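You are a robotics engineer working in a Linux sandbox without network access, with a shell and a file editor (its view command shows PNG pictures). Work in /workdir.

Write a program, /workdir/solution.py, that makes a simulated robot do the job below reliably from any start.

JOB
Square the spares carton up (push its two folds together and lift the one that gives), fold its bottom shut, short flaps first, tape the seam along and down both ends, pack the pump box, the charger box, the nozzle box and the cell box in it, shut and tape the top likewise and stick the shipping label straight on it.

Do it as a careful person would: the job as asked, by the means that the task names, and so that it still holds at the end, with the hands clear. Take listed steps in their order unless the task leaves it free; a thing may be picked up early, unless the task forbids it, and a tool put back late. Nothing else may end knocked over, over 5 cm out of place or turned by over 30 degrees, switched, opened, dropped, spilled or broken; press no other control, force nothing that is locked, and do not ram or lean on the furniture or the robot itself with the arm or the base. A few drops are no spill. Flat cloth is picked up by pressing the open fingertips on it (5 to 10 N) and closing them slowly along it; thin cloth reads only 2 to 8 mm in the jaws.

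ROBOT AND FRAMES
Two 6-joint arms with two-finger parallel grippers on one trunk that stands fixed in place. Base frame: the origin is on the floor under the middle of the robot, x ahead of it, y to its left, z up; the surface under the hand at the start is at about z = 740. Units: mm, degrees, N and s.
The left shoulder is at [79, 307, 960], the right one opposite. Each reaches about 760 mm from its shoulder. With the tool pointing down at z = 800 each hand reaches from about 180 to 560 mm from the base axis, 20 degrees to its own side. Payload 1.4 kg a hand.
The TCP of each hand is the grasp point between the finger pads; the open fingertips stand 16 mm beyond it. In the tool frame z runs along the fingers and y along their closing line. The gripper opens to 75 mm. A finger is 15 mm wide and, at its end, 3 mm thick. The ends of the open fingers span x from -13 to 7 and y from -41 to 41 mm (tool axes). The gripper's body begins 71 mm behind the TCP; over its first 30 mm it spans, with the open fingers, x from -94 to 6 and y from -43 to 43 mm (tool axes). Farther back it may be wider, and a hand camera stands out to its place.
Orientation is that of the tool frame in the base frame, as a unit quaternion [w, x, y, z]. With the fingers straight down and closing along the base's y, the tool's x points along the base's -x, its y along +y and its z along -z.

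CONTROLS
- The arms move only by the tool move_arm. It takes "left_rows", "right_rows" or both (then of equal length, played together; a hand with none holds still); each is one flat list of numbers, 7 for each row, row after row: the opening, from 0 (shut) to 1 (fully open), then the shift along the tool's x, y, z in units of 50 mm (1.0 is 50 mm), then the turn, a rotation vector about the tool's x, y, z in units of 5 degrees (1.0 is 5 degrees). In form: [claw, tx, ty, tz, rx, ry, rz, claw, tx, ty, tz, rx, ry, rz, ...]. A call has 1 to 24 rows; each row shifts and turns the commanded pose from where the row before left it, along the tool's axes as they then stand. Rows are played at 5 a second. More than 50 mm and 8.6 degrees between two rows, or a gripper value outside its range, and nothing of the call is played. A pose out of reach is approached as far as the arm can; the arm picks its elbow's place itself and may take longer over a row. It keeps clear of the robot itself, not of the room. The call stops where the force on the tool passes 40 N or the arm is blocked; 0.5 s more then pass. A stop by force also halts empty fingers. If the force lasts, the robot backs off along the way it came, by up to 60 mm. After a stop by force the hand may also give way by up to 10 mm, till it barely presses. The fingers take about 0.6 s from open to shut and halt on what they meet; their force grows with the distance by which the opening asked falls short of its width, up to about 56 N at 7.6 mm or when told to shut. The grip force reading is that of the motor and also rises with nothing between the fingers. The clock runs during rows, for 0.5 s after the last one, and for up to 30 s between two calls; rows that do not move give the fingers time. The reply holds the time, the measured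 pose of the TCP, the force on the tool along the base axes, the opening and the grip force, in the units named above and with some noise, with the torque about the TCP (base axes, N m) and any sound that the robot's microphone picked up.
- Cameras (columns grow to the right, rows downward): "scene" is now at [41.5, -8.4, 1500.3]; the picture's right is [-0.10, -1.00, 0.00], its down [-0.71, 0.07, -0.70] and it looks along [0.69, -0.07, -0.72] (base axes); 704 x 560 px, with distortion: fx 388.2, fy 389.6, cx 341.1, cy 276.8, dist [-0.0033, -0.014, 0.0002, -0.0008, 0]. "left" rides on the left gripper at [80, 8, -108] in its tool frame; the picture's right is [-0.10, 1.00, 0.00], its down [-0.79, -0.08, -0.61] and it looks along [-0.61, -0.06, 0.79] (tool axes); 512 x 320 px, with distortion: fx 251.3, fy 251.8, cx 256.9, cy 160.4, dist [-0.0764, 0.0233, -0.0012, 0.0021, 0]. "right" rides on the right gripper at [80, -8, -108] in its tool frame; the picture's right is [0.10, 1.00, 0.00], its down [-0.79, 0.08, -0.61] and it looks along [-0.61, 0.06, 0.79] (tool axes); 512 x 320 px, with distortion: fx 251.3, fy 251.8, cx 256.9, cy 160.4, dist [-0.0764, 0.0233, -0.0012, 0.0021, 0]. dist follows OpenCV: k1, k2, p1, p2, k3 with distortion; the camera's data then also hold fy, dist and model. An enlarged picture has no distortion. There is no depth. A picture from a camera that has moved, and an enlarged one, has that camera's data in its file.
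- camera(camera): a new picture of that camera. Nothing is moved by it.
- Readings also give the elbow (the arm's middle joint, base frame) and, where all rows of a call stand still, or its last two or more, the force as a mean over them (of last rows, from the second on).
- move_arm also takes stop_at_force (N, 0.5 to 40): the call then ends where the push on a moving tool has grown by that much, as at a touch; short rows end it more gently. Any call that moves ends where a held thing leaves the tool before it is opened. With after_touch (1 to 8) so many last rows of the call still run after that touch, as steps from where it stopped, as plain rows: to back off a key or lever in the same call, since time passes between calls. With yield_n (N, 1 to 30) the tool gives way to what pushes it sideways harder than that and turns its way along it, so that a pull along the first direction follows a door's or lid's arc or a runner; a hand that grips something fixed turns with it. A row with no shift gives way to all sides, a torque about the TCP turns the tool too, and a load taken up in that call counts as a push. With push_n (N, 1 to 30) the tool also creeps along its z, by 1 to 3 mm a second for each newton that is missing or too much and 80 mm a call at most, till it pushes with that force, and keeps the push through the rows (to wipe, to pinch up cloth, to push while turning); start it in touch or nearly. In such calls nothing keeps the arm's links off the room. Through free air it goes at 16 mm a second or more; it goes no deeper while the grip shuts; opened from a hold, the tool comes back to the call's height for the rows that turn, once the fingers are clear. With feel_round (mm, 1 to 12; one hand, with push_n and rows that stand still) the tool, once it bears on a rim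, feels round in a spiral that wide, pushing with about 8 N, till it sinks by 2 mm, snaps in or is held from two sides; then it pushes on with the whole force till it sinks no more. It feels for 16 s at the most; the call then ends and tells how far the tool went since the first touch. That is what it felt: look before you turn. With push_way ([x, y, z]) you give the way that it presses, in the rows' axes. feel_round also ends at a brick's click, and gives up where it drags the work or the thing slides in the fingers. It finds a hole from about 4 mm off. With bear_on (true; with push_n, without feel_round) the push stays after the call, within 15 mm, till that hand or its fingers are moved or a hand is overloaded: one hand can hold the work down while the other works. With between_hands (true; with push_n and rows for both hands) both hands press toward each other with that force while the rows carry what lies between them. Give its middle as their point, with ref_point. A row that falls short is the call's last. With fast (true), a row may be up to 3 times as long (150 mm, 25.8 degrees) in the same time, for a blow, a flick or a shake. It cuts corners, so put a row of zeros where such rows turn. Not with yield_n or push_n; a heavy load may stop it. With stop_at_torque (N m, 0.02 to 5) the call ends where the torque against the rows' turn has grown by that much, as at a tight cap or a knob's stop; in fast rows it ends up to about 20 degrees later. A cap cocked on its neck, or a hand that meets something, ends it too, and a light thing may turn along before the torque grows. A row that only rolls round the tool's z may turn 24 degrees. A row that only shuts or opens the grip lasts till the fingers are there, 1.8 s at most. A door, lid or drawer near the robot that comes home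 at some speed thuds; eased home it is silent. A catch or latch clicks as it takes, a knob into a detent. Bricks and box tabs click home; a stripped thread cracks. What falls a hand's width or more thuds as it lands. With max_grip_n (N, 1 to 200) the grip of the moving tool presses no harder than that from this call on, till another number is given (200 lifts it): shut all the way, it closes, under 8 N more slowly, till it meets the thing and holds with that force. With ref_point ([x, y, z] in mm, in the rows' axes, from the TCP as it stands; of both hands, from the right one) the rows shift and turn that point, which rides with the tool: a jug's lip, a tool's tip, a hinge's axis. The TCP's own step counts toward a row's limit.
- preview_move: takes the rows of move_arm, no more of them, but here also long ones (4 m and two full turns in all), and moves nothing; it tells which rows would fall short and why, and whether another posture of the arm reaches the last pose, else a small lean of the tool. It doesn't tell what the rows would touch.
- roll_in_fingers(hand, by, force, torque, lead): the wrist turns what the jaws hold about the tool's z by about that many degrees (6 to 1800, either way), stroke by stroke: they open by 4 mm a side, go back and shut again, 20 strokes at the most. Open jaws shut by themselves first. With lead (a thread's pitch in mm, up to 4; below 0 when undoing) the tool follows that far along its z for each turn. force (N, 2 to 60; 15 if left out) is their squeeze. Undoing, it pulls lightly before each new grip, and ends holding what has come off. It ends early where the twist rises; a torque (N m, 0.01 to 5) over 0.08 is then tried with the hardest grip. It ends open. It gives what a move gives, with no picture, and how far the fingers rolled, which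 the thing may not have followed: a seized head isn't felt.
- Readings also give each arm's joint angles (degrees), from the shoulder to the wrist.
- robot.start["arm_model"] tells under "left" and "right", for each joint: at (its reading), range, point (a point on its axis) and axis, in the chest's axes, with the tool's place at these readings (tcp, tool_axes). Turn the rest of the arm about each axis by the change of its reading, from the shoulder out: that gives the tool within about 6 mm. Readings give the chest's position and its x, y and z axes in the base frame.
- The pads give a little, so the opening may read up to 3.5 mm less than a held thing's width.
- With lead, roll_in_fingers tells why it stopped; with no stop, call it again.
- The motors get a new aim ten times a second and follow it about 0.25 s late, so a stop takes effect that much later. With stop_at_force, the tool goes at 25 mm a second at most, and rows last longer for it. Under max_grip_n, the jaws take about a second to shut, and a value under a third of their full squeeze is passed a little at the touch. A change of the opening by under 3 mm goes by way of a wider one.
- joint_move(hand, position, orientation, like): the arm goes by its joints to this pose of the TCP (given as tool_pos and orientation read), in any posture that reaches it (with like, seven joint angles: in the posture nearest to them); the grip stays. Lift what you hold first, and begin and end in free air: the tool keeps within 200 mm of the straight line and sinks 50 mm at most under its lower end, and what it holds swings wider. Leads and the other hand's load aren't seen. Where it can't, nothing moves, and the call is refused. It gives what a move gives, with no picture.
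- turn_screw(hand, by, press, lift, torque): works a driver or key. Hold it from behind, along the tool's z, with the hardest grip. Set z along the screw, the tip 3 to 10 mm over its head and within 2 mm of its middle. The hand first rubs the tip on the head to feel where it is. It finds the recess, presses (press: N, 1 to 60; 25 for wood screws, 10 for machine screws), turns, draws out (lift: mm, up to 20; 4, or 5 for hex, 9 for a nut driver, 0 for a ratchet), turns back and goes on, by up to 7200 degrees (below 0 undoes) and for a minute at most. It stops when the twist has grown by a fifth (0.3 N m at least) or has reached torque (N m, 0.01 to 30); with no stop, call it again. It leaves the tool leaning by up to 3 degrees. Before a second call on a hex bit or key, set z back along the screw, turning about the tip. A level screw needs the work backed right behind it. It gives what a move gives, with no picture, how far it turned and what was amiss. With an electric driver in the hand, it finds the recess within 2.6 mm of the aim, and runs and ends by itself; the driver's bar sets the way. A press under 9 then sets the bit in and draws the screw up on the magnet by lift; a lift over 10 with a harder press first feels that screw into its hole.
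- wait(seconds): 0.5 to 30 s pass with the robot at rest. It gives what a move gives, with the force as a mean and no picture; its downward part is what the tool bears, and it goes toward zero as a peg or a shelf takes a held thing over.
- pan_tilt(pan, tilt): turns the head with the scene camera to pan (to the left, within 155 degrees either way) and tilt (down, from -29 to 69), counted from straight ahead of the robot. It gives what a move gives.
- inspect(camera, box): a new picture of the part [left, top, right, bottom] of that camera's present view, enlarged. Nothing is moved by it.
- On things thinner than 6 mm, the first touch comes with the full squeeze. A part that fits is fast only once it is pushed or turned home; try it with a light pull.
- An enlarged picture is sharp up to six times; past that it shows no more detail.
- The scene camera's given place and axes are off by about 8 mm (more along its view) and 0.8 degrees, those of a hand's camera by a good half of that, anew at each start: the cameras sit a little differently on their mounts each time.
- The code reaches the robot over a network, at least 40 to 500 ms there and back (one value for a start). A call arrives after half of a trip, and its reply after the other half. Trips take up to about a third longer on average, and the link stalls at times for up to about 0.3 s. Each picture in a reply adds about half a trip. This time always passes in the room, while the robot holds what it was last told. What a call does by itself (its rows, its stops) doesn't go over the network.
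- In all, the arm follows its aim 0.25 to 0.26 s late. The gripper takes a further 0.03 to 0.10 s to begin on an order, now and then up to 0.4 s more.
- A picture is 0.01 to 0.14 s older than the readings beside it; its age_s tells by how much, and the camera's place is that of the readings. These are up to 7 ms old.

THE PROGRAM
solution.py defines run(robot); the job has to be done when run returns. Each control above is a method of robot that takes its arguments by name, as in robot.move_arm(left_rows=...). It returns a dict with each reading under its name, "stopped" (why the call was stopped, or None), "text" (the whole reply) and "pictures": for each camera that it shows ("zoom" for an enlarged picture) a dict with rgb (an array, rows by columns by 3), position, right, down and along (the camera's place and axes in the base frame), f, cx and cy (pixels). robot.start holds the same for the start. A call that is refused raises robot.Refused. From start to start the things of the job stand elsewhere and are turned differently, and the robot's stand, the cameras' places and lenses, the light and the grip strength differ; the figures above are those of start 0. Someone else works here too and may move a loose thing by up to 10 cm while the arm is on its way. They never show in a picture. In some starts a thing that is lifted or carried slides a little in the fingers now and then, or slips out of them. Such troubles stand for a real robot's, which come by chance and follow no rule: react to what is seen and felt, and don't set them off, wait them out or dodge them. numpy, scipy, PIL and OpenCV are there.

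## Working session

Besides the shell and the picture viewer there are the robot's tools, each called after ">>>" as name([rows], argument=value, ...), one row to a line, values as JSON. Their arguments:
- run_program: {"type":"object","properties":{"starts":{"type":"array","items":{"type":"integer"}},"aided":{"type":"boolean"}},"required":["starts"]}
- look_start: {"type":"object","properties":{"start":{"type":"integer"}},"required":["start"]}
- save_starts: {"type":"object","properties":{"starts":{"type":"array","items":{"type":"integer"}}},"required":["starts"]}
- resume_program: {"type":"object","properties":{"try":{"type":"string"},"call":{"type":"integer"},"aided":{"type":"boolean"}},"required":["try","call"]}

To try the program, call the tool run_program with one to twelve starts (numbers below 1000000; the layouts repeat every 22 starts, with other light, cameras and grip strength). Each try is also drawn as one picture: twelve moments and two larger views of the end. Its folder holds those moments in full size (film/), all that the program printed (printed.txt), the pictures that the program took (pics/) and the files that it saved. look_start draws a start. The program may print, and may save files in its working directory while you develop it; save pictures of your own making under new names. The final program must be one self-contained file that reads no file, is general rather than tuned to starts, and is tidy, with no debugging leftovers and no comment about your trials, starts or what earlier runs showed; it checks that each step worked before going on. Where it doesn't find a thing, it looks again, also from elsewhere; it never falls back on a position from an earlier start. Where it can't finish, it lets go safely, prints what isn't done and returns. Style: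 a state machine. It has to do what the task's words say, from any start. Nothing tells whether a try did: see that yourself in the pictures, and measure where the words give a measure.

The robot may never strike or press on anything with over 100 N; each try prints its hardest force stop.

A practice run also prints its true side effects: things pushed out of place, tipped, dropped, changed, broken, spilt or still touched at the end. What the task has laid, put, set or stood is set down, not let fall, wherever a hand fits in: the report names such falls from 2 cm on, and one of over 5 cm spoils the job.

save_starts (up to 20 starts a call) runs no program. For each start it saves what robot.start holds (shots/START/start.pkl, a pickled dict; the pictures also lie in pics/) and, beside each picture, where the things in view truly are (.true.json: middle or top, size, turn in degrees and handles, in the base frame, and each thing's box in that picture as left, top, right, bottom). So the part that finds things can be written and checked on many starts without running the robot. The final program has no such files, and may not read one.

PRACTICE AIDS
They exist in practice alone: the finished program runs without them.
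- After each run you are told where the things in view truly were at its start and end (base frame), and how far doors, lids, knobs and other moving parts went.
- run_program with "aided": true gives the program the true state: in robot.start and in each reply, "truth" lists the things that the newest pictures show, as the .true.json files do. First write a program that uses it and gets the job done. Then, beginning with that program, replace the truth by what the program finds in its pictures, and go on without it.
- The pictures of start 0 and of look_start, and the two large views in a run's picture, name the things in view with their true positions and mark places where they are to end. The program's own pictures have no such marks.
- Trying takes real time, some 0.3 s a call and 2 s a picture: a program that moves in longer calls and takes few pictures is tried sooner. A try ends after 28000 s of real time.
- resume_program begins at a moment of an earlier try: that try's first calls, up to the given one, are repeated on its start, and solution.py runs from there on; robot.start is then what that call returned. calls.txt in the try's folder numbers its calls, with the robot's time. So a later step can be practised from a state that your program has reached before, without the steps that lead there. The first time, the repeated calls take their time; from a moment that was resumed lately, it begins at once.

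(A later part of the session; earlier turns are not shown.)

>>> run_program(starts=[364,365,366,367,369,370,373,356,360,371,357,368], aided=true)

```text
start 364: the program ran to its end; ended at 2241 s after 1072 calls; force stops 0; side effects: none; picture: runs/105_start364/film.png
truly, at the start (base frame, mm): spares carton middle [497.0, -66.0, 742.0], turned -93.0 degrees; pump box middle [363.0, 169.0, 757.0], turned -81.0 degrees; spares carton inside top [453.0, -64.0, 828.0], turned -93.0 degrees; charger box middle [581.0, 155.0, 757.0], turned 156.0 degrees; nozzle box middle [454.0, 225.0, 754.0], turned 50.0 degrees; cell box middle [429.0, 115.0, 751.0], turned -75.0 degrees; shipping label middle [714.0, 208.0, 815.0], turned -80.0 degrees; spares carton front bottom flap middle [404.0, -61.0, 742.0], turned to 0.0 degrees (shut 90.0, open 0.0); spares carton left bottom flap middle [409.0, -26.0, 749.0], turned to 0.0 degrees (shut 90.0, open 0.0); spares carton back bottom flap middle [396.0, -231.0, 752.0], turned to 0.0 degrees (shut 90.0, open 0.0); spares carton left wall middle [499.0, -30.0, 749.0], turned to 2.0 degrees (shut 90.0, open 0.0); spares carton back wall middle [490.0, -235.0, 752.0], turned to 178.0 degrees (shut 90.0, open 0.0); folded teal t-shirt middle [357.0, 496.0, 769.0], turned -89.0 degrees; folded teal t-shirt middle [365.0, 487.0, 749.0], turned -91.0 degrees; spares carton left top flap middle [589.0, -34.0, 749.0], turned to 0.0 degrees (shut 90.0, open 0.0); spares carton front top flap middle [591.0, -70.0, 742.0], turned to 0.0 degrees (shut 90.0, open 0.0)
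truly, at the end (base frame, mm): spares carton middle [488.0, -105.0, 792.0], turned -57.0 degrees; pump box middle [471.0, -118.0, 764.0], turned -58.0 degrees; spares carton inside top [415.0, -152.0, 748.0], turned -57.0 degrees; charger box middle [367.0, -188.0, 764.0], turned 123.0 degrees; nozzle box middle [421.0, -151.0, 757.0], turned -57.0 degrees; cell box middle [419.0, -151.0, 782.0], turned -57.0 degrees; shipping label middle [450.0, -135.0, 845.0], turned -147.0 degrees; folded teal t-shirt middle [357.0, 496.0, 769.0], turned -89.0 degrees; folded teal t-shirt middle [365.0, 487.0, 749.0], turned -91.0 degrees
truly, parts that move: spares carton front bottom flap turns from 90 (shut) to 0 (open) degrees: 0 at the start, 0 to 90.4 on the way, 90 at the end; spares carton left bottom flap turns from 90 (shut) to 0 (open) degrees: 0 at the start, 0 to 154.3 on the way, 89.7 at the end; spares carton back bottom flap turns from 90 (shut) to 0 (open) degrees: 0 at the start, 0 to 90.4 on the way, 90 at the end; spares carton left wall turns from 90 (shut) to 0 (open) degrees: 2 at the start, 2 to 135 on the way, 88.6 at the end; spares carton back wall turns from 90 (shut) to 0 (open) degrees: 178 at the start, 45 to 178 on the way, 91.4 at the end; spares carton left top flap turns from 90 (shut) to 0 (open) degrees: 0 at the start, 0 to 152.6 on the way, 90 at the end; spares carton front top flap turns from 90 (shut) to 0 (open) degrees: 0 at the start, 0 to 90.3 on the way, 90.3 at the end; spares carton back top flap turns from 90 (shut) to 0 (open) degrees: 0 at the start, -1.2 to 90.4 on the way, 89.9 at the end
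1067 stand: the cell is in the way
1232 pack: something is in the way inside the carton
2238 The job is done.

start 365: the program ran to its end; ended at 2021 s after 1023 calls; force stops 0; side effects: none; picture: runs/105_start365/film.png
truly, at the start (base frame, mm): spares carton middle [475.0, -150.0, 742.0], turned -90.0 degrees; pump box middle [458.0, 46.0, 757.0], turned -168.0 degrees; spares carton inside top [430.0, -150.0, 828.0], turned -90.0 degrees; charger box middle [600.0, 108.0, 757.0], turned -92.0 degrees; nozzle box middle [491.0, 140.0, 754.0], turned -174.0 degrees; cell box middle [398.0, 154.0, 751.0], turned 172.0 degrees; shipping label middle [715.0, 60.0, 815.0], turned -90.0 degrees; folded teal t-shirt middle [357.0, 396.0, 769.0], turned -89.0 degrees; folded teal t-shirt middle [365.0, 387.0, 749.0], turned -91.0 degrees; spares carton left bottom flap middle [385.0, -115.0, 749.0], turned to 0.0 degrees (shut 90.0, open 0.0); spares carton front bottom flap middle [381.0, -150.0, 742.0], turned to 0.0 degrees (shut 90.0, open 0.0); spares carton left wall middle [475.0, -115.0, 749.0], turned to 2.0 degrees (shut 90.0, open 0.0); spares carton back bottom flap middle [381.0, -320.0, 752.0], turned to 0.0 degrees (shut 90.0, open 0.0); spares carton back wall middle [475.0, -320.0, 752.0], turned to 178.0 degrees (shut 90.0, open 0.0); spares carton left top flap middle [565.0, -115.0, 749.0], turned to 0.0 degrees (shut 90.0, open 0.0); spares carton front top flap middle [569.0, -150.0, 742.0], turned to 0.0 degrees (shut 90.0, open 0.0)
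truly, at the end (base frame, mm): spares carton middle [492.0, -111.0, 792.0], turned -58.0 degrees; pump box middle [474.0, -120.0, 764.0], turned -58.0 degrees; nozzle box middle [423.0, -152.0, 757.0], turned -58.0 degrees; cell box middle [423.0, -151.0, 782.0], turned 122.0 degrees; shipping label middle [455.0, -137.0, 845.0], turned -148.0 degrees; folded teal t-shirt middle [357.0, 396.0, 769.0], turned -89.0 degrees; folded teal t-shirt middle [365.0, 387.0, 749.0], turned -91.0 degrees
truly, parts that move: spares carton left bottom flap turns from 90 (shut) to 0 (open) degrees: 0 at the start, 0 to 154.5 on the way, 89.7 at the end; spares carton front bottom flap turns from 90 (shut) to 0 (open) degrees: 0 at the start, 0 to 90.4 on the way, 90 at the end; spares carton left wall turns from 90 (shut) to 0 (open) degrees: 2 at the start, 2 to 135 on the way, 91.5 at the end; spares carton back bottom flap turns from 90 (shut) to 0 (open) degrees: 0 at the start, -0.1 to 90.3 on the way, 90 at the end; spares carton back wall turns from 90 (shut) to 0 (open) degrees: 178 at the start, 45 to 178 on the way, 88.5 at the end; spares carton left top flap turns from 90 (shut) to 0 (open) degrees: 0 at the start, 0 to 154.1 on the way, 91.5 at the end; spares carton front top flap turns from 90 (shut) to 0 (open) degrees: 0 at the start, 0 to 90.4 on the way, 90.3 at the end; spares carton back top flap turns from 90 (shut) to 0 (open) degrees: 0 at the start, -1.5 to 90.4 on the way, 89.9 at the end
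2019 The job is done.

start 366: the program ran to its end; ended at 2128 s after 1115 calls; force stops 0; side effects: none; picture: runs/105_start366/film.png
truly, at the start (base frame, mm): spares carton middle [475.0, -150.0, 742.0], turned -90.0 degrees; pump box middle [415.0, 69.0, 757.0], turned -79.0 degrees; spares carton inside top [430.0, -150.0, 828.0], turned -90.0 degrees; charger box middle [602.0, 46.0, 757.0], turned 127.0 degrees; nozzle box middle [491.0, 30.0, 754.0], turned 74.0 degrees; cell box middle [488.0, 152.0, 751.0], turned 69.0 degrees; shipping label middle [715.0, 60.0, 815.0], turned -90.0 degrees; spares carton front bottom flap middle [381.0, -150.0, 742.0], turned to 0.0 degrees (shut 90.0, open 0.0); spares carton left bottom flap middle [385.0, -115.0, 749.0], turned to 0.0 degrees (shut 90.0, open 0.0); spares carton back bottom flap middle [381.0, -320.0, 752.0], turned to 0.0 degrees (shut 90.0, open 0.0); folded teal t-shirt middle [357.0, 396.0, 769.0], turned -89.0 degrees; spares carton left wall middle [475.0, -115.0, 749.0], turned to 2.0 degrees (shut 90.0, open 0.0); spares carton back wall middle [475.0, -320.0, 752.0], turned to 178.0 degrees (shut 90.0, open 0.0); folded teal t-shirt middle [365.0, 387.0, 749.0], turned -91.0 degrees; spares carton front top flap middle [569.0, -150.0, 742.0], turned to 0.0 degrees (shut 90.0, open 0.0); spares carton left top flap middle [565.0, -115.0, 749.0], turned to 0.0 degrees (shut 90.0, open 0.0)
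truly, at the end (base frame, mm): spares carton middle [489.0, -112.0, 792.0], turned -55.0 degrees; pump box middle [471.0, -123.0, 764.0], turned -57.0 degrees; charger box middle [366.0, -191.0, 764.0], turned -55.0 degrees; nozzle box middle [420.0, -157.0, 757.0], turned 123.0 degrees; cell box middle [419.0, -156.0, 782.0], turned 124.0 degrees; shipping label middle [455.0, -140.0, 845.0], turned -145.0 degrees; folded teal t-shirt middle [357.0, 396.0, 769.0], turned -89.0 degrees; folded teal t-shirt middle [365.0, 387.0, 749.0], turned -91.0 degrees
truly, parts that move: spares carton front bottom flap turns from 90 (shut) to 0 (open) degrees: 0 at the start, -2.5 to 90.3 on the way, 90 at the end; spares carton left bottom flap turns from 90 (shut) to 0 (open) degrees: 0 at the start, 0 to 157.3 on the way, 89.7 at the end; spares carton back bottom flap turns from 90 (shut) to 0 (open) degrees: 0 at the start, -2.6 to 90.3 on the way, 90 at the end; spares carton left wall turns from 90 (shut) to 0 (open) degrees: 2 at the start, 2 to 135 on the way, 91.6 at the end; spares carton back wall turns from 90 (shut) to 0 (open) degrees: 178 at the start, 45 to 178 on the way, 88.4 at the end; spares carton front top flap turns from 90 (shut) to 0 (open) degrees: 0 at the start, 0 to 90.3 on the way, 90.2 at the end; spares carton left top flap turns from 90 (shut) to 0 (open) degrees: 0 at the start, 0 to 155.2 on the way, 90.1 at the end; spares carton back top flap turns from 90 (shut) to 0 (open) degrees: 0 at the start, -3.5 to 90.3 on the way, 89.8 at the end
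297 pop_open: the creases do not give
354 pop_open: the creases do not give
370 pop_open: the pump is in the way
459 raise_walls: the nozzle is in the way
2126 The job is done.

start 367: the program ran to its end; ended at 2069 s after 1035 calls; force stops 0; side effects: none; picture: runs/105_start367/film.png
truly, at the start (base frame, mm): spares carton middle [475.0, -200.0, 742.0], turned -90.0 degrees; pump box middle [365.0, 12.0, 757.0], turned -88.0 degrees; spares carton inside top [430.0, -200.0, 828.0], turned -90.0 degrees; charger box middle [568.0, 108.0, 757.0], turned 78.0 degrees; nozzle box middle [623.0, 2.0, 754.0], turned -68.0 degrees; cell box middle [437.0, 34.0, 751.0], turned 118.0 degrees; shipping label middle [715.0, 10.0, 815.0], turned -90.0 degrees; folded teal t-shirt middle [357.0, 346.0, 769.0], turned -89.0 degrees; folded teal t-shirt middle [365.0, 337.0, 749.0], turned -91.0 degrees; spares carton left bottom flap middle [385.0, -165.0, 749.0], turned to 0.0 degrees (shut 90.0, open 0.0); spares carton front bottom flap middle [381.0, -200.0, 742.0], turned to 0.0 degrees (shut 90.0, open 0.0); spares carton back bottom flap middle [381.0, -370.0, 752.0], turned to 0.0 degrees (shut 90.0, open 0.0); spares carton left wall middle [475.0, -165.0, 749.0], turned to 2.0 degrees (shut 90.0, open 0.0); spares carton back wall middle [475.0, -370.0, 752.0], turned to 178.0 degrees (shut 90.0, open 0.0); spares carton left top flap middle [565.0, -165.0, 749.0], turned to 0.0 degrees (shut 90.0, open 0.0); spares carton front top flap middle [569.0, -200.0, 742.0], turned to 0.0 degrees (shut 90.0, open 0.0)
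truly, at the end (base frame, mm): spares carton middle [497.0, -146.0, 792.0], turned -55.0 degrees; pump box middle [478.0, -155.0, 764.0], turned -55.0 degrees; charger box middle [378.0, -227.0, 764.0], turned 124.0 degrees; nozzle box middle [430.0, -190.0, 757.0], turned -57.0 degrees; cell box middle [427.0, -188.0, 782.0], turned 124.0 degrees; shipping label middle [462.0, -175.0, 845.0], turned -145.0 degrees; folded teal t-shirt middle [357.0, 346.0, 769.0], turned -89.0 degrees; folded teal t-shirt middle [365.0, 337.0, 749.0], turned -91.0 degrees
truly, parts that move: spares carton left bottom flap turns from 90 (shut) to 0 (open) degrees: 0 at the start, 0 to 155.7 on the way, 89.7 at the end; spares carton front bottom flap turns from 90 (shut) to 0 (open) degrees: 0 at the start, 0 to 90.4 on the way, 90 at the end; spares carton back bottom flap turns from 90 (shut) to 0 (open) degrees: 0 at the start, 0 to 90.3 on the way, 90 at the end; spares carton left wall turns from 90 (shut) to 0 (open) degrees: 2 at the start, 2 to 135 on the way, 91 at the end; spares carton back wall turns from 90 (shut) to 0 (open) degrees: 178 at the start, 45 to 178 on the way, 89 at the end; spares carton left top flap turns from 90 (shut) to 0 (open) degrees: 0 at the start, 0 to 155.9 on the way, 93.9 at the end; spares carton front top flap turns from 90 (shut) to 0 (open) degrees: 0 at the start, -1.5 to 90.4 on the way, 90.3 at the end; spares carton back top flap turns from 90 (shut) to 0 (open) degrees: 0 at the start, -1.6 to 90.5 on the way, 90 at the end
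2067 The job is done.

start 369: the program ran to its end; ended at 2155 s after 1072 calls; force stops 0; side effects: none; picture: runs/105_start369/film.png
truly, at the start (base frame, mm): spares carton middle [328.0, -101.0, 742.0], turned -90.0 degrees; pump box middle [280.0, 138.0, 757.0], turned -121.0 degrees; spares carton inside top [283.0, -101.0, 828.0], turned -90.0 degrees; charger box middle [456.0, 62.0, 757.0], turned 167.0 degrees; nozzle box middle [468.0, 203.0, 754.0], turned 171.0 degrees; cell box middle [380.0, 177.0, 751.0], turned 54.0 degrees; shipping label middle [609.0, 188.0, 815.0], turned -85.0 degrees; spares carton left wall middle [328.0, -66.0, 749.0], turned to 2.0 degrees (shut 90.0, open 0.0); spares carton left bottom flap middle [238.0, -66.0, 749.0], turned to 0.0 degrees (shut 90.0, open 0.0); spares carton front bottom flap middle [234.0, -101.0, 742.0], turned to 0.0 degrees (shut 90.0, open 0.0); spares carton left top flap middle [418.0, -66.0, 749.0], turned to 0.0 degrees (shut 90.0, open 0.0); spares carton front top flap middle [422.0, -101.0, 742.0], turned to 0.0 degrees (shut 90.0, open 0.0); spares carton back wall middle [328.0, -271.0, 752.0], turned to 178.0 degrees (shut 90.0, open 0.0); spares carton back bottom flap middle [234.0, -271.0, 752.0], turned to 0.0 degrees (shut 90.0, open 0.0); spares carton back top flap middle [422.0, -271.0, 752.0], turned to 0.0 degrees (shut 90.0, open 0.0); carton leaflet middle [629.0, -168.0, 873.0], turned -92.0 degrees
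truly, at the end (base frame, mm): spares carton middle [422.0, -109.0, 792.0], turned -63.0 degrees; pump box middle [401.0, -114.0, 764.0], turned -63.0 degrees; spares carton inside top [345.0, -149.0, 748.0], turned -63.0 degrees; charger box middle [288.0, -170.0, 764.0], turned 116.0 degrees; nozzle box middle [350.0, -143.0, 757.0], turned 116.0 degrees; cell box middle [351.0, -143.0, 782.0], turned -64.0 degrees; shipping label middle [384.0, -131.0, 845.0], turned -153.0 degrees; folded teal t-shirt middle [257.0, 446.0, 769.0], turned -89.0 degrees; folded teal t-shirt middle [265.0, 437.0, 749.0], turned -91.0 degrees
truly, parts that move: spares carton left wall turns from 90 (shut) to 0 (open) degrees: 2 at the start, 2 to 135 on the way, 91.8 at the end; spares carton left bottom flap turns from 90 (shut) to 0 (open) degrees: 0 at the start, 0 to 155.8 on the way, 89.7 at the end; spares carton front bottom flap turns from 90 (shut) to 0 (open) degrees: 0 at the start, -2.9 to 90.4 on the way, 90 at the end; spares carton left top flap turns from 90 (shut) to 0 (open) degrees: 0 at the start, 0 to 155.6 on the way, 92.2 at the end; spares carton front top flap turns from 90 (shut) to 0 (open) degrees: 0 at the start, -0.2 to 90.3 on the way, 90.2 at the end; spares carton back wall turns from 90 (shut) to 0 (open) degrees: 178 at the start, 45 to 178 on the way, 88.2 at the end; spares carton back bottom flap turns from 90 (shut) to 0 (open) degrees: 0 at the start, -2.9 to 90.3 on the way, 90 at the end; spares carton back top flap turns from 90 (shut) to 0 (open) degrees: 0 at the start, -2 to 90.3 on the way, 89.9 at the end
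359 raise_walls: the pump is in the way
2153 The job is done.

start 370: the program ran to its end; ended at 2307 s after 1061 calls; force stops 0; side effects: none; picture: runs/105_start370/film.png
truly, at the start (base frame, mm): spares carton middle [425.0, -50.0, 742.0], turned -90.0 degrees; pump box middle [311.0, 191.0, 757.0], turned 59.0 degrees; spares carton inside top [380.0, -50.0, 828.0], turned -90.0 degrees; charger box middle [534.0, 256.0, 757.0], turned 55.0 degrees; nozzle box middle [419.0, 256.0, 754.0], turned 120.0 degrees; cell box middle [472.0, 149.0, 751.0], turned -112.0 degrees; shipping label middle [665.0, 160.0, 815.0], turned -90.0 degrees; spares carton left bottom flap middle [335.0, -15.0, 749.0], turned to 0.0 degrees (shut 90.0, open 0.0); spares carton front bottom flap middle [331.0, -50.0, 742.0], turned to 0.0 degrees (shut 90.0, open 0.0); spares carton left wall middle [425.0, -15.0, 749.0], turned to 2.0 degrees (shut 90.0, open 0.0); spares carton back bottom flap middle [331.0, -220.0, 752.0], turned to 0.0 degrees (shut 90.0, open 0.0); spares carton back wall middle [425.0, -220.0, 752.0], turned to 178.0 degrees (shut 90.0, open 0.0); folded teal t-shirt middle [307.0, 496.0, 769.0], turned -89.0 degrees; spares carton left top flap middle [515.0, -15.0, 749.0], turned to 0.0 degrees (shut 90.0, open 0.0); folded teal t-shirt middle [315.0, 487.0, 749.0], turned -91.0 degrees; spares carton front top flap middle [519.0, -50.0, 742.0], turned to 0.0 degrees (shut 90.0, open 0.0)
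truly, at the end (base frame, mm): spares carton middle [468.0, -98.0, 792.0], turned -56.0 degrees; pump box middle [451.0, -110.0, 764.0], turned -57.0 degrees; charger box middle [346.0, -178.0, 764.0], turned -56.0 degrees; nozzle box middle [400.0, -141.0, 757.0], turned 123.0 degrees; cell box middle [401.0, -142.0, 782.0], turned 123.0 degrees; shipping label middle [433.0, -125.0, 845.0], turned -146.0 degrees; folded teal t-shirt middle [307.0, 496.0, 769.0], turned -89.0 degrees; folded teal t-shirt middle [315.0, 487.0, 749.0], turned -91.0 degrees
truly, parts that move: spares carton left bottom flap turns from 90 (shut) to 0 (open) degrees: 0 at the start, 0 to 158.1 on the way, 89.7 at the end; spares carton front bottom flap turns from 90 (shut) to 0 (open) degrees: 0 at the start, -0.7 to 90.4 on the way, 90 at the end; spares carton left wall turns from 90 (shut) to 0 (open) degrees: 2 at the start, 2 to 135 on the way, 91.6 at the end; spares carton back bottom flap turns from 90 (shut) to 0 (open) degrees: 0 at the start, -1 to 90.4 on the way, 89.9 at the end; spares carton back wall turns from 90 (shut) to 0 (open) degrees: 178 at the start, 45 to 178 on the way, 88.4 at the end; spares carton left top flap turns from 90 (shut) to 0 (open) degrees: 0 at the start, 0 to 155.1 on the way, 92.4 at the end; spares carton front top flap turns from 90 (shut) to 0 (open) degrees: 0 at the start, 0 to 90.3 on the way, 90.2 at the end; spares carton back top flap turns from 90 (shut) to 0 (open) degrees: 0 at the start, -3.4 to 90.4 on the way, 89.9 at the end
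1236 pack: what a hand held has slipped from it
2304 The job is done.

start 373: the program ran to its end; ended at 2200 s after 1084 calls; force stops 0; side effects: none; picture: runs/105_start373/film.png
truly, at the start (base frame, mm): spares carton middle [525.0, -100.0, 742.0], turned -90.0 degrees; pump box middle [388.0, 175.0, 757.0], turned -94.0 degrees; spares carton inside top [480.0, -100.0, 828.0], turned -90.0 degrees; charger box middle [671.0, 106.0, 757.0], turned -120.0 degrees; nozzle box middle [568.0, 151.0, 754.0], turned 22.0 degrees; cell box middle [504.0, 62.0, 751.0], turned 119.0 degrees; shipping label middle [765.0, 110.0, 815.0], turned -90.0 degrees; spares carton front bottom flap middle [431.0, -100.0, 742.0], turned to 0.0 degrees (shut 90.0, open 0.0); spares carton left bottom flap middle [435.0, -65.0, 749.0], turned to 0.0 degrees (shut 90.0, open 0.0); spares carton back bottom flap middle [431.0, -270.0, 752.0], turned to 0.0 degrees (shut 90.0, open 0.0); spares carton left wall middle [525.0, -65.0, 749.0], turned to 2.0 degrees (shut 90.0, open 0.0); spares carton back wall middle [525.0, -270.0, 752.0], turned to 178.0 degrees (shut 90.0, open 0.0); spares carton left top flap middle [615.0, -65.0, 749.0], turned to 0.0 degrees (shut 90.0, open 0.0); folded teal t-shirt middle [407.0, 446.0, 769.0], turned -89.0 degrees; spares carton front top flap middle [619.0, -100.0, 742.0], turned to 0.0 degrees (shut 90.0, open 0.0); folded teal t-shirt middle [415.0, 437.0, 749.0], turned -91.0 degrees
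truly, at the end (base frame, mm): spares carton middle [516.0, -95.0, 792.0], turned -50.0 degrees; pump box middle [499.0, -108.0, 764.0], turned -50.0 degrees; spares carton inside top [449.0, -151.0, 748.0], turned -50.0 degrees; charger box middle [404.0, -191.0, 764.0], turned 132.0 degrees; nozzle box middle [453.0, -148.0, 757.0], turned 129.0 degrees; cell box middle [454.0, -146.0, 782.0], turned 130.0 degrees; shipping label middle [486.0, -125.0, 845.0], turned -141.0 degrees; folded teal t-shirt middle [407.0, 446.0, 769.0], turned -89.0 degrees; folded teal t-shirt middle [415.0, 437.0, 749.0], turned -91.0 degrees
truly, parts that move: spares carton front bottom flap turns from 90 (shut) to 0 (open) degrees: 0 at the start, 0 to 90.5 on the way, 90 at the end; spares carton left bottom flap turns from 90 (shut) to 0 (open) degrees: 0 at the start, 0 to 155.2 on the way, 89.7 at the end; spares carton back bottom flap turns from 90 (shut) to 0 (open) degrees: 0 at the start, 0 to 90.4 on the way, 89.9 at the end; spares carton left wall turns from 90 (shut) to 0 (open) degrees: 2 at the start, 2 to 135 on the way, 89.6 at the end; spares carton back wall turns from 90 (shut) to 0 (open) degrees: 178 at the start, 45 to 178 on the way, 90.4 at the end; spares carton left top flap turns from 90 (shut) to 0 (open) degrees: 0 at the start, 0 to 154.3 on the way, 92.6 at the end; spares carton front top flap turns from 90 (shut) to 0 (open) degrees: 0 at the start, -2.2 to 90.4 on the way, 90.4 at the end; spares carton back top flap turns from 90 (shut) to 0 (open) degrees: 0 at the start, -3 to 90.5 on the way, 90 at the end
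2198 The job is done.

start 356: the program ran to its end; ended at 2355 s after 1132 calls; force stops 0; side effects: none; picture: runs/105_start356/film.png
truly, at the start (base frame, mm): pump box middle [272.0, 39.0, 757.0], turned -68.0 degrees; spares carton inside top [302.0, -169.0, 828.0], turned -79.0 degrees; charger box middle [419.0, 122.0, 757.0], turned -94.0 degrees; nozzle box middle [417.0, 27.0, 754.0], turned 23.0 degrees; cell box middle [304.0, 132.0, 751.0], turned 8.0 degrees; shipping label middle [610.0, 112.0, 815.0], turned -112.0 degrees; folded teal t-shirt middle [257.0, 396.0, 769.0], turned -89.0 degrees; folded teal t-shirt middle [265.0, 387.0, 749.0], turned -91.0 degrees; spares carton left bottom flap middle [251.0, -143.0, 749.0], turned to 0.0 degrees (shut 90.0, open 0.0); spares carton front bottom flap middle [254.0, -178.0, 742.0], turned to 0.0 degrees (shut 90.0, open 0.0); spares carton left wall middle [339.0, -127.0, 749.0], turned to 2.0 degrees (shut 90.0, open 0.0); spares carton back bottom flap middle [285.0, -345.0, 752.0], turned to 0.0 degrees (shut 90.0, open 0.0); spares carton left top flap middle [428.0, -110.0, 749.0], turned to 0.0 degrees (shut 90.0, open 0.0); spares carton back wall middle [377.0, -328.0, 752.0], turned to 178.0 degrees (shut 90.0, open 0.0); spares carton front top flap middle [438.0, -144.0, 742.0], turned to 0.0 degrees (shut 90.0, open 0.0); spares carton back top flap middle [469.0, -311.0, 752.0], turned to 0.0 degrees (shut 90.0, open 0.0)
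truly, at the end (base frame, mm): spares carton middle [425.0, -127.0, 792.0], turned -65.0 degrees; pump box middle [407.0, -138.0, 764.0], turned -66.0 degrees; charger box middle [293.0, -188.0, 764.0], turned 117.0 degrees; nozzle box middle [352.0, -162.0, 757.0], turned -66.0 degrees; cell box middle [350.0, -158.0, 782.0], turned 115.0 degrees; shipping label middle [610.0, 112.0, 815.0], turned -112.0 degrees; folded teal t-shirt middle [257.0, 396.0, 769.0], turned -89.0 degrees; folded teal t-shirt middle [265.0, 387.0, 749.0], turned -91.0 degrees; red tape gun middle [449.0, -572.0, 769.0], turned 30.0 degrees
truly, parts that move: spares carton left bottom flap turns from 90 (shut) to 0 (open) degrees: 0 at the start, 0 to 154.9 on the way, 89.7 at the end; spares carton front bottom flap turns from 90 (shut) to 0 (open) degrees: 0 at the start, -2 to 90.4 on the way, 89.9 at the end; spares carton left wall turns from 90 (shut) to 0 (open) degrees: 2 at the start, 2 to 135 on the way, 89.3 at the end; spares carton back bottom flap turns from 90 (shut) to 0 (open) degrees: 0 at the start, -1.8 to 90.3 on the way, 89.9 at the end; spares carton left top flap turns from 90 (shut) to 0 (open) degrees: 0 at the start, 0 to 155.9 on the way, 93.7 at the end; spares carton back wall turns from 90 (shut) to 0 (open) degrees: 178 at the start, 45 to 178 on the way, 90.7 at the end; spares carton front top flap turns from 90 (shut) to 0 (open) degrees: 0 at the start, -0.1 to 87.1 on the way, 50.9 at the end; spares carton back top flap turns from 90 (shut) to 0 (open) degrees: 0 at the start, -0.4 to 87.5 on the way, 51.2 at the end
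259 pop_open: the gun is in the way
347 raise_walls: the nozzle is in the way
1062 stand: the cell is in the way
2068 a long flap catches on a short one
2329 tape: the gun has slid in the hand
2352 the seam is not taped all along
2352 too many fold_long

start 360: the program ran to its end; ended at 2054 s after 1029 calls; force stops 0; side effects: none; picture: runs/105_start360/film.png
truly, at the start (base frame, mm): pump box middle [347.0, -13.0, 757.0], turned 74.0 degrees; spares carton inside top [360.0, -278.0, 828.0], turned -86.0 degrees; charger box middle [539.0, -60.0, 757.0], turned -71.0 degrees; nozzle box middle [573.0, 29.0, 754.0], turned 173.0 degrees; cell box middle [432.0, -56.0, 751.0], turned 47.0 degrees; shipping label middle [731.0, 32.0, 815.0], turned -89.0 degrees; folded teal t-shirt middle [357.0, 296.0, 769.0], turned -89.0 degrees; folded teal t-shirt middle [365.0, 287.0, 749.0], turned -91.0 degrees; spares carton left bottom flap middle [312.0, -246.0, 749.0], turned to 0.0 degrees (shut 90.0, open 0.0); spares carton front bottom flap middle [311.0, -282.0, 742.0], turned to 0.0 degrees (shut 90.0, open 0.0); spares carton left wall middle [401.0, -239.0, 749.0], turned to 2.0 degrees (shut 90.0, open 0.0); spares carton back bottom flap middle [324.0, -451.0, 752.0], turned to 0.0 degrees (shut 90.0, open 0.0); spares carton left top flap middle [491.0, -232.0, 749.0], turned to 0.0 degrees (shut 90.0, open 0.0); spares carton front top flap middle [498.0, -267.0, 742.0], turned to 0.0 degrees (shut 90.0, open 0.0); spares carton back wall middle [417.0, -444.0, 752.0], turned to 178.0 degrees (shut 90.0, open 0.0); spares carton back top flap middle [511.0, -436.0, 752.0], turned to 0.0 degrees (shut 90.0, open 0.0)
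truly, at the end (base frame, mm): spares carton middle [489.0, -228.0, 792.0], turned -62.0 degrees; pump box middle [470.0, -240.0, 764.0], turned 116.0 degrees; charger box middle [360.0, -296.0, 764.0], turned 118.0 degrees; nozzle box middle [417.0, -265.0, 759.0], turned -63.0 degrees; cell box middle [415.0, -270.0, 784.0], turned 117.0 degrees; shipping label middle [448.0, -250.0, 845.0], turned -152.0 degrees; spares carton back wall middle [335.0, -309.0, 792.0], turned to 89.8 degrees (shut 90.0, open 0.0)
truly, parts that move: spares carton left bottom flap turns from 90 (shut) to 0 (open) degrees: 0 at the start, 0 to 153.2 on the way, 89.7 at the end; spares carton front bottom flap turns from 90 (shut) to 0 (open) degrees: 0 at the start, 0 to 90.3 on the way, 90 at the end; spares carton left wall turns from 90 (shut) to 0 (open) degrees: 2 at the start, 2 to 135 on the way, 90.2 at the end; spares carton back bottom flap turns from 90 (shut) to 0 (open) degrees: 0 at the start, 0 to 90.3 on the way, 90 at the end; spares carton left top flap turns from 90 (shut) to 0 (open) degrees: 0 at the start, 0 to 155 on the way, 91.2 at the end; spares carton front top flap turns from 90 (shut) to 0 (open) degrees: 0 at the start, 0 to 90.3 on the way, 90.3 at the end; spares carton back wall turns from 90 (shut) to 0 (open) degrees: 178 at the start, 45 to 178 on the way, 89.8 at the end; spares carton back top flap turns from 90 (shut) to 0 (open) degrees: 0 at the start, -0.9 to 90.3 on the way, 89.9 at the end
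2052 The job is done.

start 371: the program ran to its end; ended at 2314 s after 1063 calls; force stops 0; side effects: none; picture: runs/105_start371/film.png
truly, at the start (base frame, mm): spares carton middle [425.0, -200.0, 742.0], turned -90.0 degrees; pump box middle [318.0, 107.0, 757.0], turned 148.0 degrees; spares carton inside top [380.0, -200.0, 828.0], turned -90.0 degrees; charger box middle [556.0, -24.0, 757.0], turned -179.0 degrees; nozzle box middle [468.0, -1.0, 754.0], turned -90.0 degrees; cell box middle [390.0, 12.0, 751.0], turned -95.0 degrees; shipping label middle [665.0, 10.0, 815.0], turned -90.0 degrees; folded teal t-shirt middle [307.0, 346.0, 769.0], turned -89.0 degrees; spares carton left bottom flap middle [335.0, -165.0, 749.0], turned to 0.0 degrees (shut 90.0, open 0.0); spares carton front bottom flap middle [331.0, -200.0, 742.0], turned to 0.0 degrees (shut 90.0, open 0.0); folded teal t-shirt middle [315.0, 337.0, 749.0], turned -91.0 degrees; spares carton left wall middle [425.0, -165.0, 749.0], turned to 2.0 degrees (shut 90.0, open 0.0); spares carton back bottom flap middle [331.0, -370.0, 752.0], turned to 0.0 degrees (shut 90.0, open 0.0); spares carton back wall middle [425.0, -370.0, 752.0], turned to 178.0 degrees (shut 90.0, open 0.0); spares carton left top flap middle [515.0, -165.0, 749.0], turned to 0.0 degrees (shut 90.0, open 0.0); spares carton front top flap middle [519.0, -200.0, 742.0], turned to 0.0 degrees (shut 90.0, open 0.0)
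truly, at the end (base frame, mm): spares carton middle [463.0, -161.0, 792.0], turned -60.0 degrees; pump box middle [445.0, -171.0, 764.0], turned -60.0 degrees; charger box middle [337.0, -234.0, 764.0], turned 120.0 degrees; nozzle box middle [393.0, -200.0, 757.0], turned 118.0 degrees; cell box middle [395.0, -203.0, 782.0], turned 119.0 degrees; shipping label middle [426.0, -187.0, 845.0], turned -150.0 degrees; red tape gun middle [493.0, -604.0, 769.0], turned 11.0 degrees; folded teal t-shirt middle [307.0, 346.0, 769.0], turned -89.0 degrees; folded teal t-shirt middle [315.0, 337.0, 749.0], turned -91.0 degrees; spares carton back wall middle [310.0, -244.0, 792.0], turned to 88.7 degrees (shut 90.0, open 0.0); spares carton right wall middle [447.0, -309.0, 792.0], turned to 91.3 degrees (shut 90.0, open 0.0); spares carton right top flap middle [427.0, -271.0, 838.0], turned to 92.1 degrees (shut 90.0, open 0.0); spares carton back top flap middle [348.0, -223.0, 843.0], turned to 89.9 degrees (shut 90.0, open 0.0)
truly, parts that move: spares carton left bottom flap turns from 90 (shut) to 0 (open) degrees: 0 at the start, 0 to 159.1 on the way, 89.7 at the end; spares carton front bottom flap turns from 90 (shut) to 0 (open) degrees: 0 at the start, -2.1 to 90.4 on the way, 90 at the end; spares carton left wall turns from 90 (shut) to 0 (open) degrees: 2 at the start, 2 to 135 on the way, 91.3 at the end; spares carton back bottom flap turns from 90 (shut) to 0 (open) degrees: 0 at the start, -2.1 to 90.3 on the way, 90 at the end; spares carton back wall turns from 90 (shut) to 0 (open) degrees: 178 at the start, 45 to 178 on the way, 88.7 at the end; spares carton left top flap turns from 90 (shut) to 0 (open) degrees: 0 at the start, 0 to 159.6 on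 the way, 92.7 at the end; spares carton front top flap turns from 90 (shut) to 0 (open) degrees: 0 at the start, 0 to 90.2 on the way, 90.2 at the end; spares carton back top flap turns from 90 (shut) to 0 (open) degrees: 0 at the start, -2 to 90.4 on the way, 89.9 at the end
1071 tape: the gun is held up
2101 tape: the gun is held up
2311 The job is done.

start 357: the program ran to its end; ended at 2102 s after 1085 calls; force stops 0; side effects: none; picture: runs/105_start357/film.png
truly, at the start (base frame, mm): spares carton middle [476.0, -155.0, 742.0], turned -78.0 degrees; pump box middle [446.0, 77.0, 757.0], turned -155.0 degrees; spares carton inside top [433.0, -165.0, 828.0], turned -78.0 degrees; charger box middle [613.0, 42.0, 757.0], turned -143.0 degrees; nozzle box middle [620.0, 143.0, 754.0], turned -100.0 degrees; cell box middle [541.0, 159.0, 751.0], turned -22.0 degrees; shipping label middle [789.0, 113.0, 815.0], turned -88.0 degrees; spares carton left bottom flap middle [381.0, -140.0, 749.0], turned to 0.0 degrees (shut 90.0, open 0.0); spares carton front bottom flap middle [385.0, -175.0, 742.0], turned to 0.0 degrees (shut 90.0, open 0.0); folded teal t-shirt middle [407.0, 396.0, 769.0], turned -89.0 degrees; spares carton left wall middle [469.0, -121.0, 749.0], turned to 2.0 degrees (shut 90.0, open 0.0); folded teal t-shirt middle [415.0, 387.0, 749.0], turned -91.0 degrees; spares carton back bottom flap middle [421.0, -341.0, 752.0], turned to 0.0 degrees (shut 90.0, open 0.0); spares carton left top flap middle [557.0, -101.0, 749.0], turned to 0.0 degrees (shut 90.0, open 0.0); spares carton front top flap middle [568.0, -135.0, 742.0], turned to 0.0 degrees (shut 90.0, open 0.0); spares carton back wall middle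 [513.0, -321.0, 752.0], turned to 178.0 degrees (shut 90.0, open 0.0)
truly, at the end (base frame, mm): spares carton middle [521.0, -102.0, 792.0], turned -51.0 degrees; pump box middle [505.0, -116.0, 764.0], turned 129.0 degrees; charger box middle [405.0, -192.0, 764.0], turned 128.0 degrees; cell box middle [454.0, -151.0, 782.0], turned -52.0 degrees; shipping label middle [488.0, -136.0, 845.0], turned -142.0 degrees; folded teal t-shirt middle [407.0, 396.0, 769.0], turned -89.0 degrees; folded teal t-shirt middle [415.0, 387.0, 749.0], turned -91.0 degrees
truly, parts that move: spares carton left bottom flap turns from 90 (shut) to 0 (open) degrees: 0 at the start, 0 to 154.6 on the way, 89.7 at the end; spares carton front bottom flap turns from 90 (shut) to 0 (open) degrees: 0 at the start, -2.1 to 90.3 on the way, 90 at the end; spares carton left wall turns from 90 (shut) to 0 (open) degrees: 2 at the start, 2 to 135 on the way, 91.4 at the end; spares carton back bottom flap turns from 90 (shut) to 0 (open) degrees: 0 at the start, -2.2 to 90.3 on the way, 90 at the end; spares carton left top flap turns from 90 (shut) to 0 (open) degrees: 0 at the start, 0 to 154.8 on the way, 92.7 at the end; spares carton front top flap turns from 90 (shut) to 0 (open) degrees: 0 at the start, 0 to 90.2 on the way, 90.2 at the end; spares carton back wall turns from 90 (shut) to 0 (open) degrees: 178 at the start, 45 to 178 on the way, 88.6 at the end; spares carton back top flap turns from 90 (shut) to 0 (open) degrees: 0 at the start, -2.3 to 90.4 on the way, 89.9 at the end
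2100 The job is done.

start 368: the program ran to its end; ended at 2125 s after 1086 calls; force stops 0; side effects: none; picture: runs/105_start368/film.png
truly, at the start (base frame, mm): spares carton middle [475.0, -200.0, 742.0], turned -90.0 degrees; pump box middle [369.0, 65.0, 757.0], turned 38.0 degrees; spares carton inside top [430.0, -200.0, 828.0], turned -90.0 degrees; charger box middle [505.0, 108.0, 757.0], turned 38.0 degrees; nozzle box middle [580.0, -51.0, 754.0], turned 1.0 degrees; cell box middle [604.0, 51.0, 751.0], turned -140.0 degrees; shipping label middle [715.0, 10.0, 815.0], turned -90.0 degrees; spares carton left bottom flap middle [385.0, -165.0, 749.0], turned to 0.0 degrees (shut 90.0, open 0.0); spares carton front bottom flap middle [381.0, -200.0, 742.0], turned to 0.0 degrees (shut 90.0, open 0.0); spares carton left wall middle [475.0, -165.0, 749.0], turned to 2.0 degrees (shut 90.0, open 0.0); spares carton back bottom flap middle [381.0, -370.0, 752.0], turned to 0.0 degrees (shut 90.0, open 0.0); spares carton left top flap middle [565.0, -165.0, 749.0], turned to 0.0 degrees (shut 90.0, open 0.0); folded teal t-shirt middle [357.0, 346.0, 769.0], turned -89.0 degrees; spares carton front top flap middle [569.0, -200.0, 742.0], turned to 0.0 degrees (shut 90.0, open 0.0); spares carton back wall middle [475.0, -370.0, 752.0], turned to 178.0 degrees (shut 90.0, open 0.0); folded teal t-shirt middle [365.0, 337.0, 749.0], turned -91.0 degrees
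truly, at the end (base frame, mm): spares carton middle [486.0, -104.0, 792.0], turned -52.0 degrees; pump box middle [470.0, -117.0, 764.0], turned -53.0 degrees; spares carton inside top [418.0, -157.0, 748.0], turned -52.0 degrees; charger box middle [371.0, -192.0, 764.0], turned -53.0 degrees; cell box middle [421.0, -150.0, 782.0], turned 128.0 degrees; shipping label middle [455.0, -134.0, 845.0], turned -141.0 degrees; folded teal t-shirt middle [357.0, 346.0, 769.0], turned -89.0 degrees; folded teal t-shirt middle [365.0, 337.0, 749.0], turned -91.0 degrees
truly, parts that move: spares carton left bottom flap turns from 90 (shut) to 0 (open) degrees: 0 at the start, 0 to 154.1 on the way, 89.7 at the end; spares carton front bottom flap turns from 90 (shut) to 0 (open) degrees: 0 at the start, 0 to 90.4 on the way, 90 at the end; spares carton left wall turns from 90 (shut) to 0 (open) degrees: 2 at the start, 2 to 135 on the way, 91.3 at the end; spares carton back bottom flap turns from 90 (shut) to 0 (open) degrees: 0 at the start, 0 to 90.3 on the way, 90 at the end; spares carton left top flap turns from 90 (shut) to 0 (open) degrees: 0 at the start, 0 to 150.7 on the way, 90 at the end; spares carton front top flap turns from 90 (shut) to 0 (open) degrees: 0 at the start, 0 to 90.3 on the way, 90.2 at the end; spares carton back wall turns from 90 (shut) to 0 (open) degrees: 178 at the start, 45 to 178 on the way, 88.7 at the end; spares carton back top flap turns from 90 (shut) to 0 (open) degrees: 0 at the start, -0.2 to 90.3 on the way, 89.9 at the end
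2123 The job is done.
```

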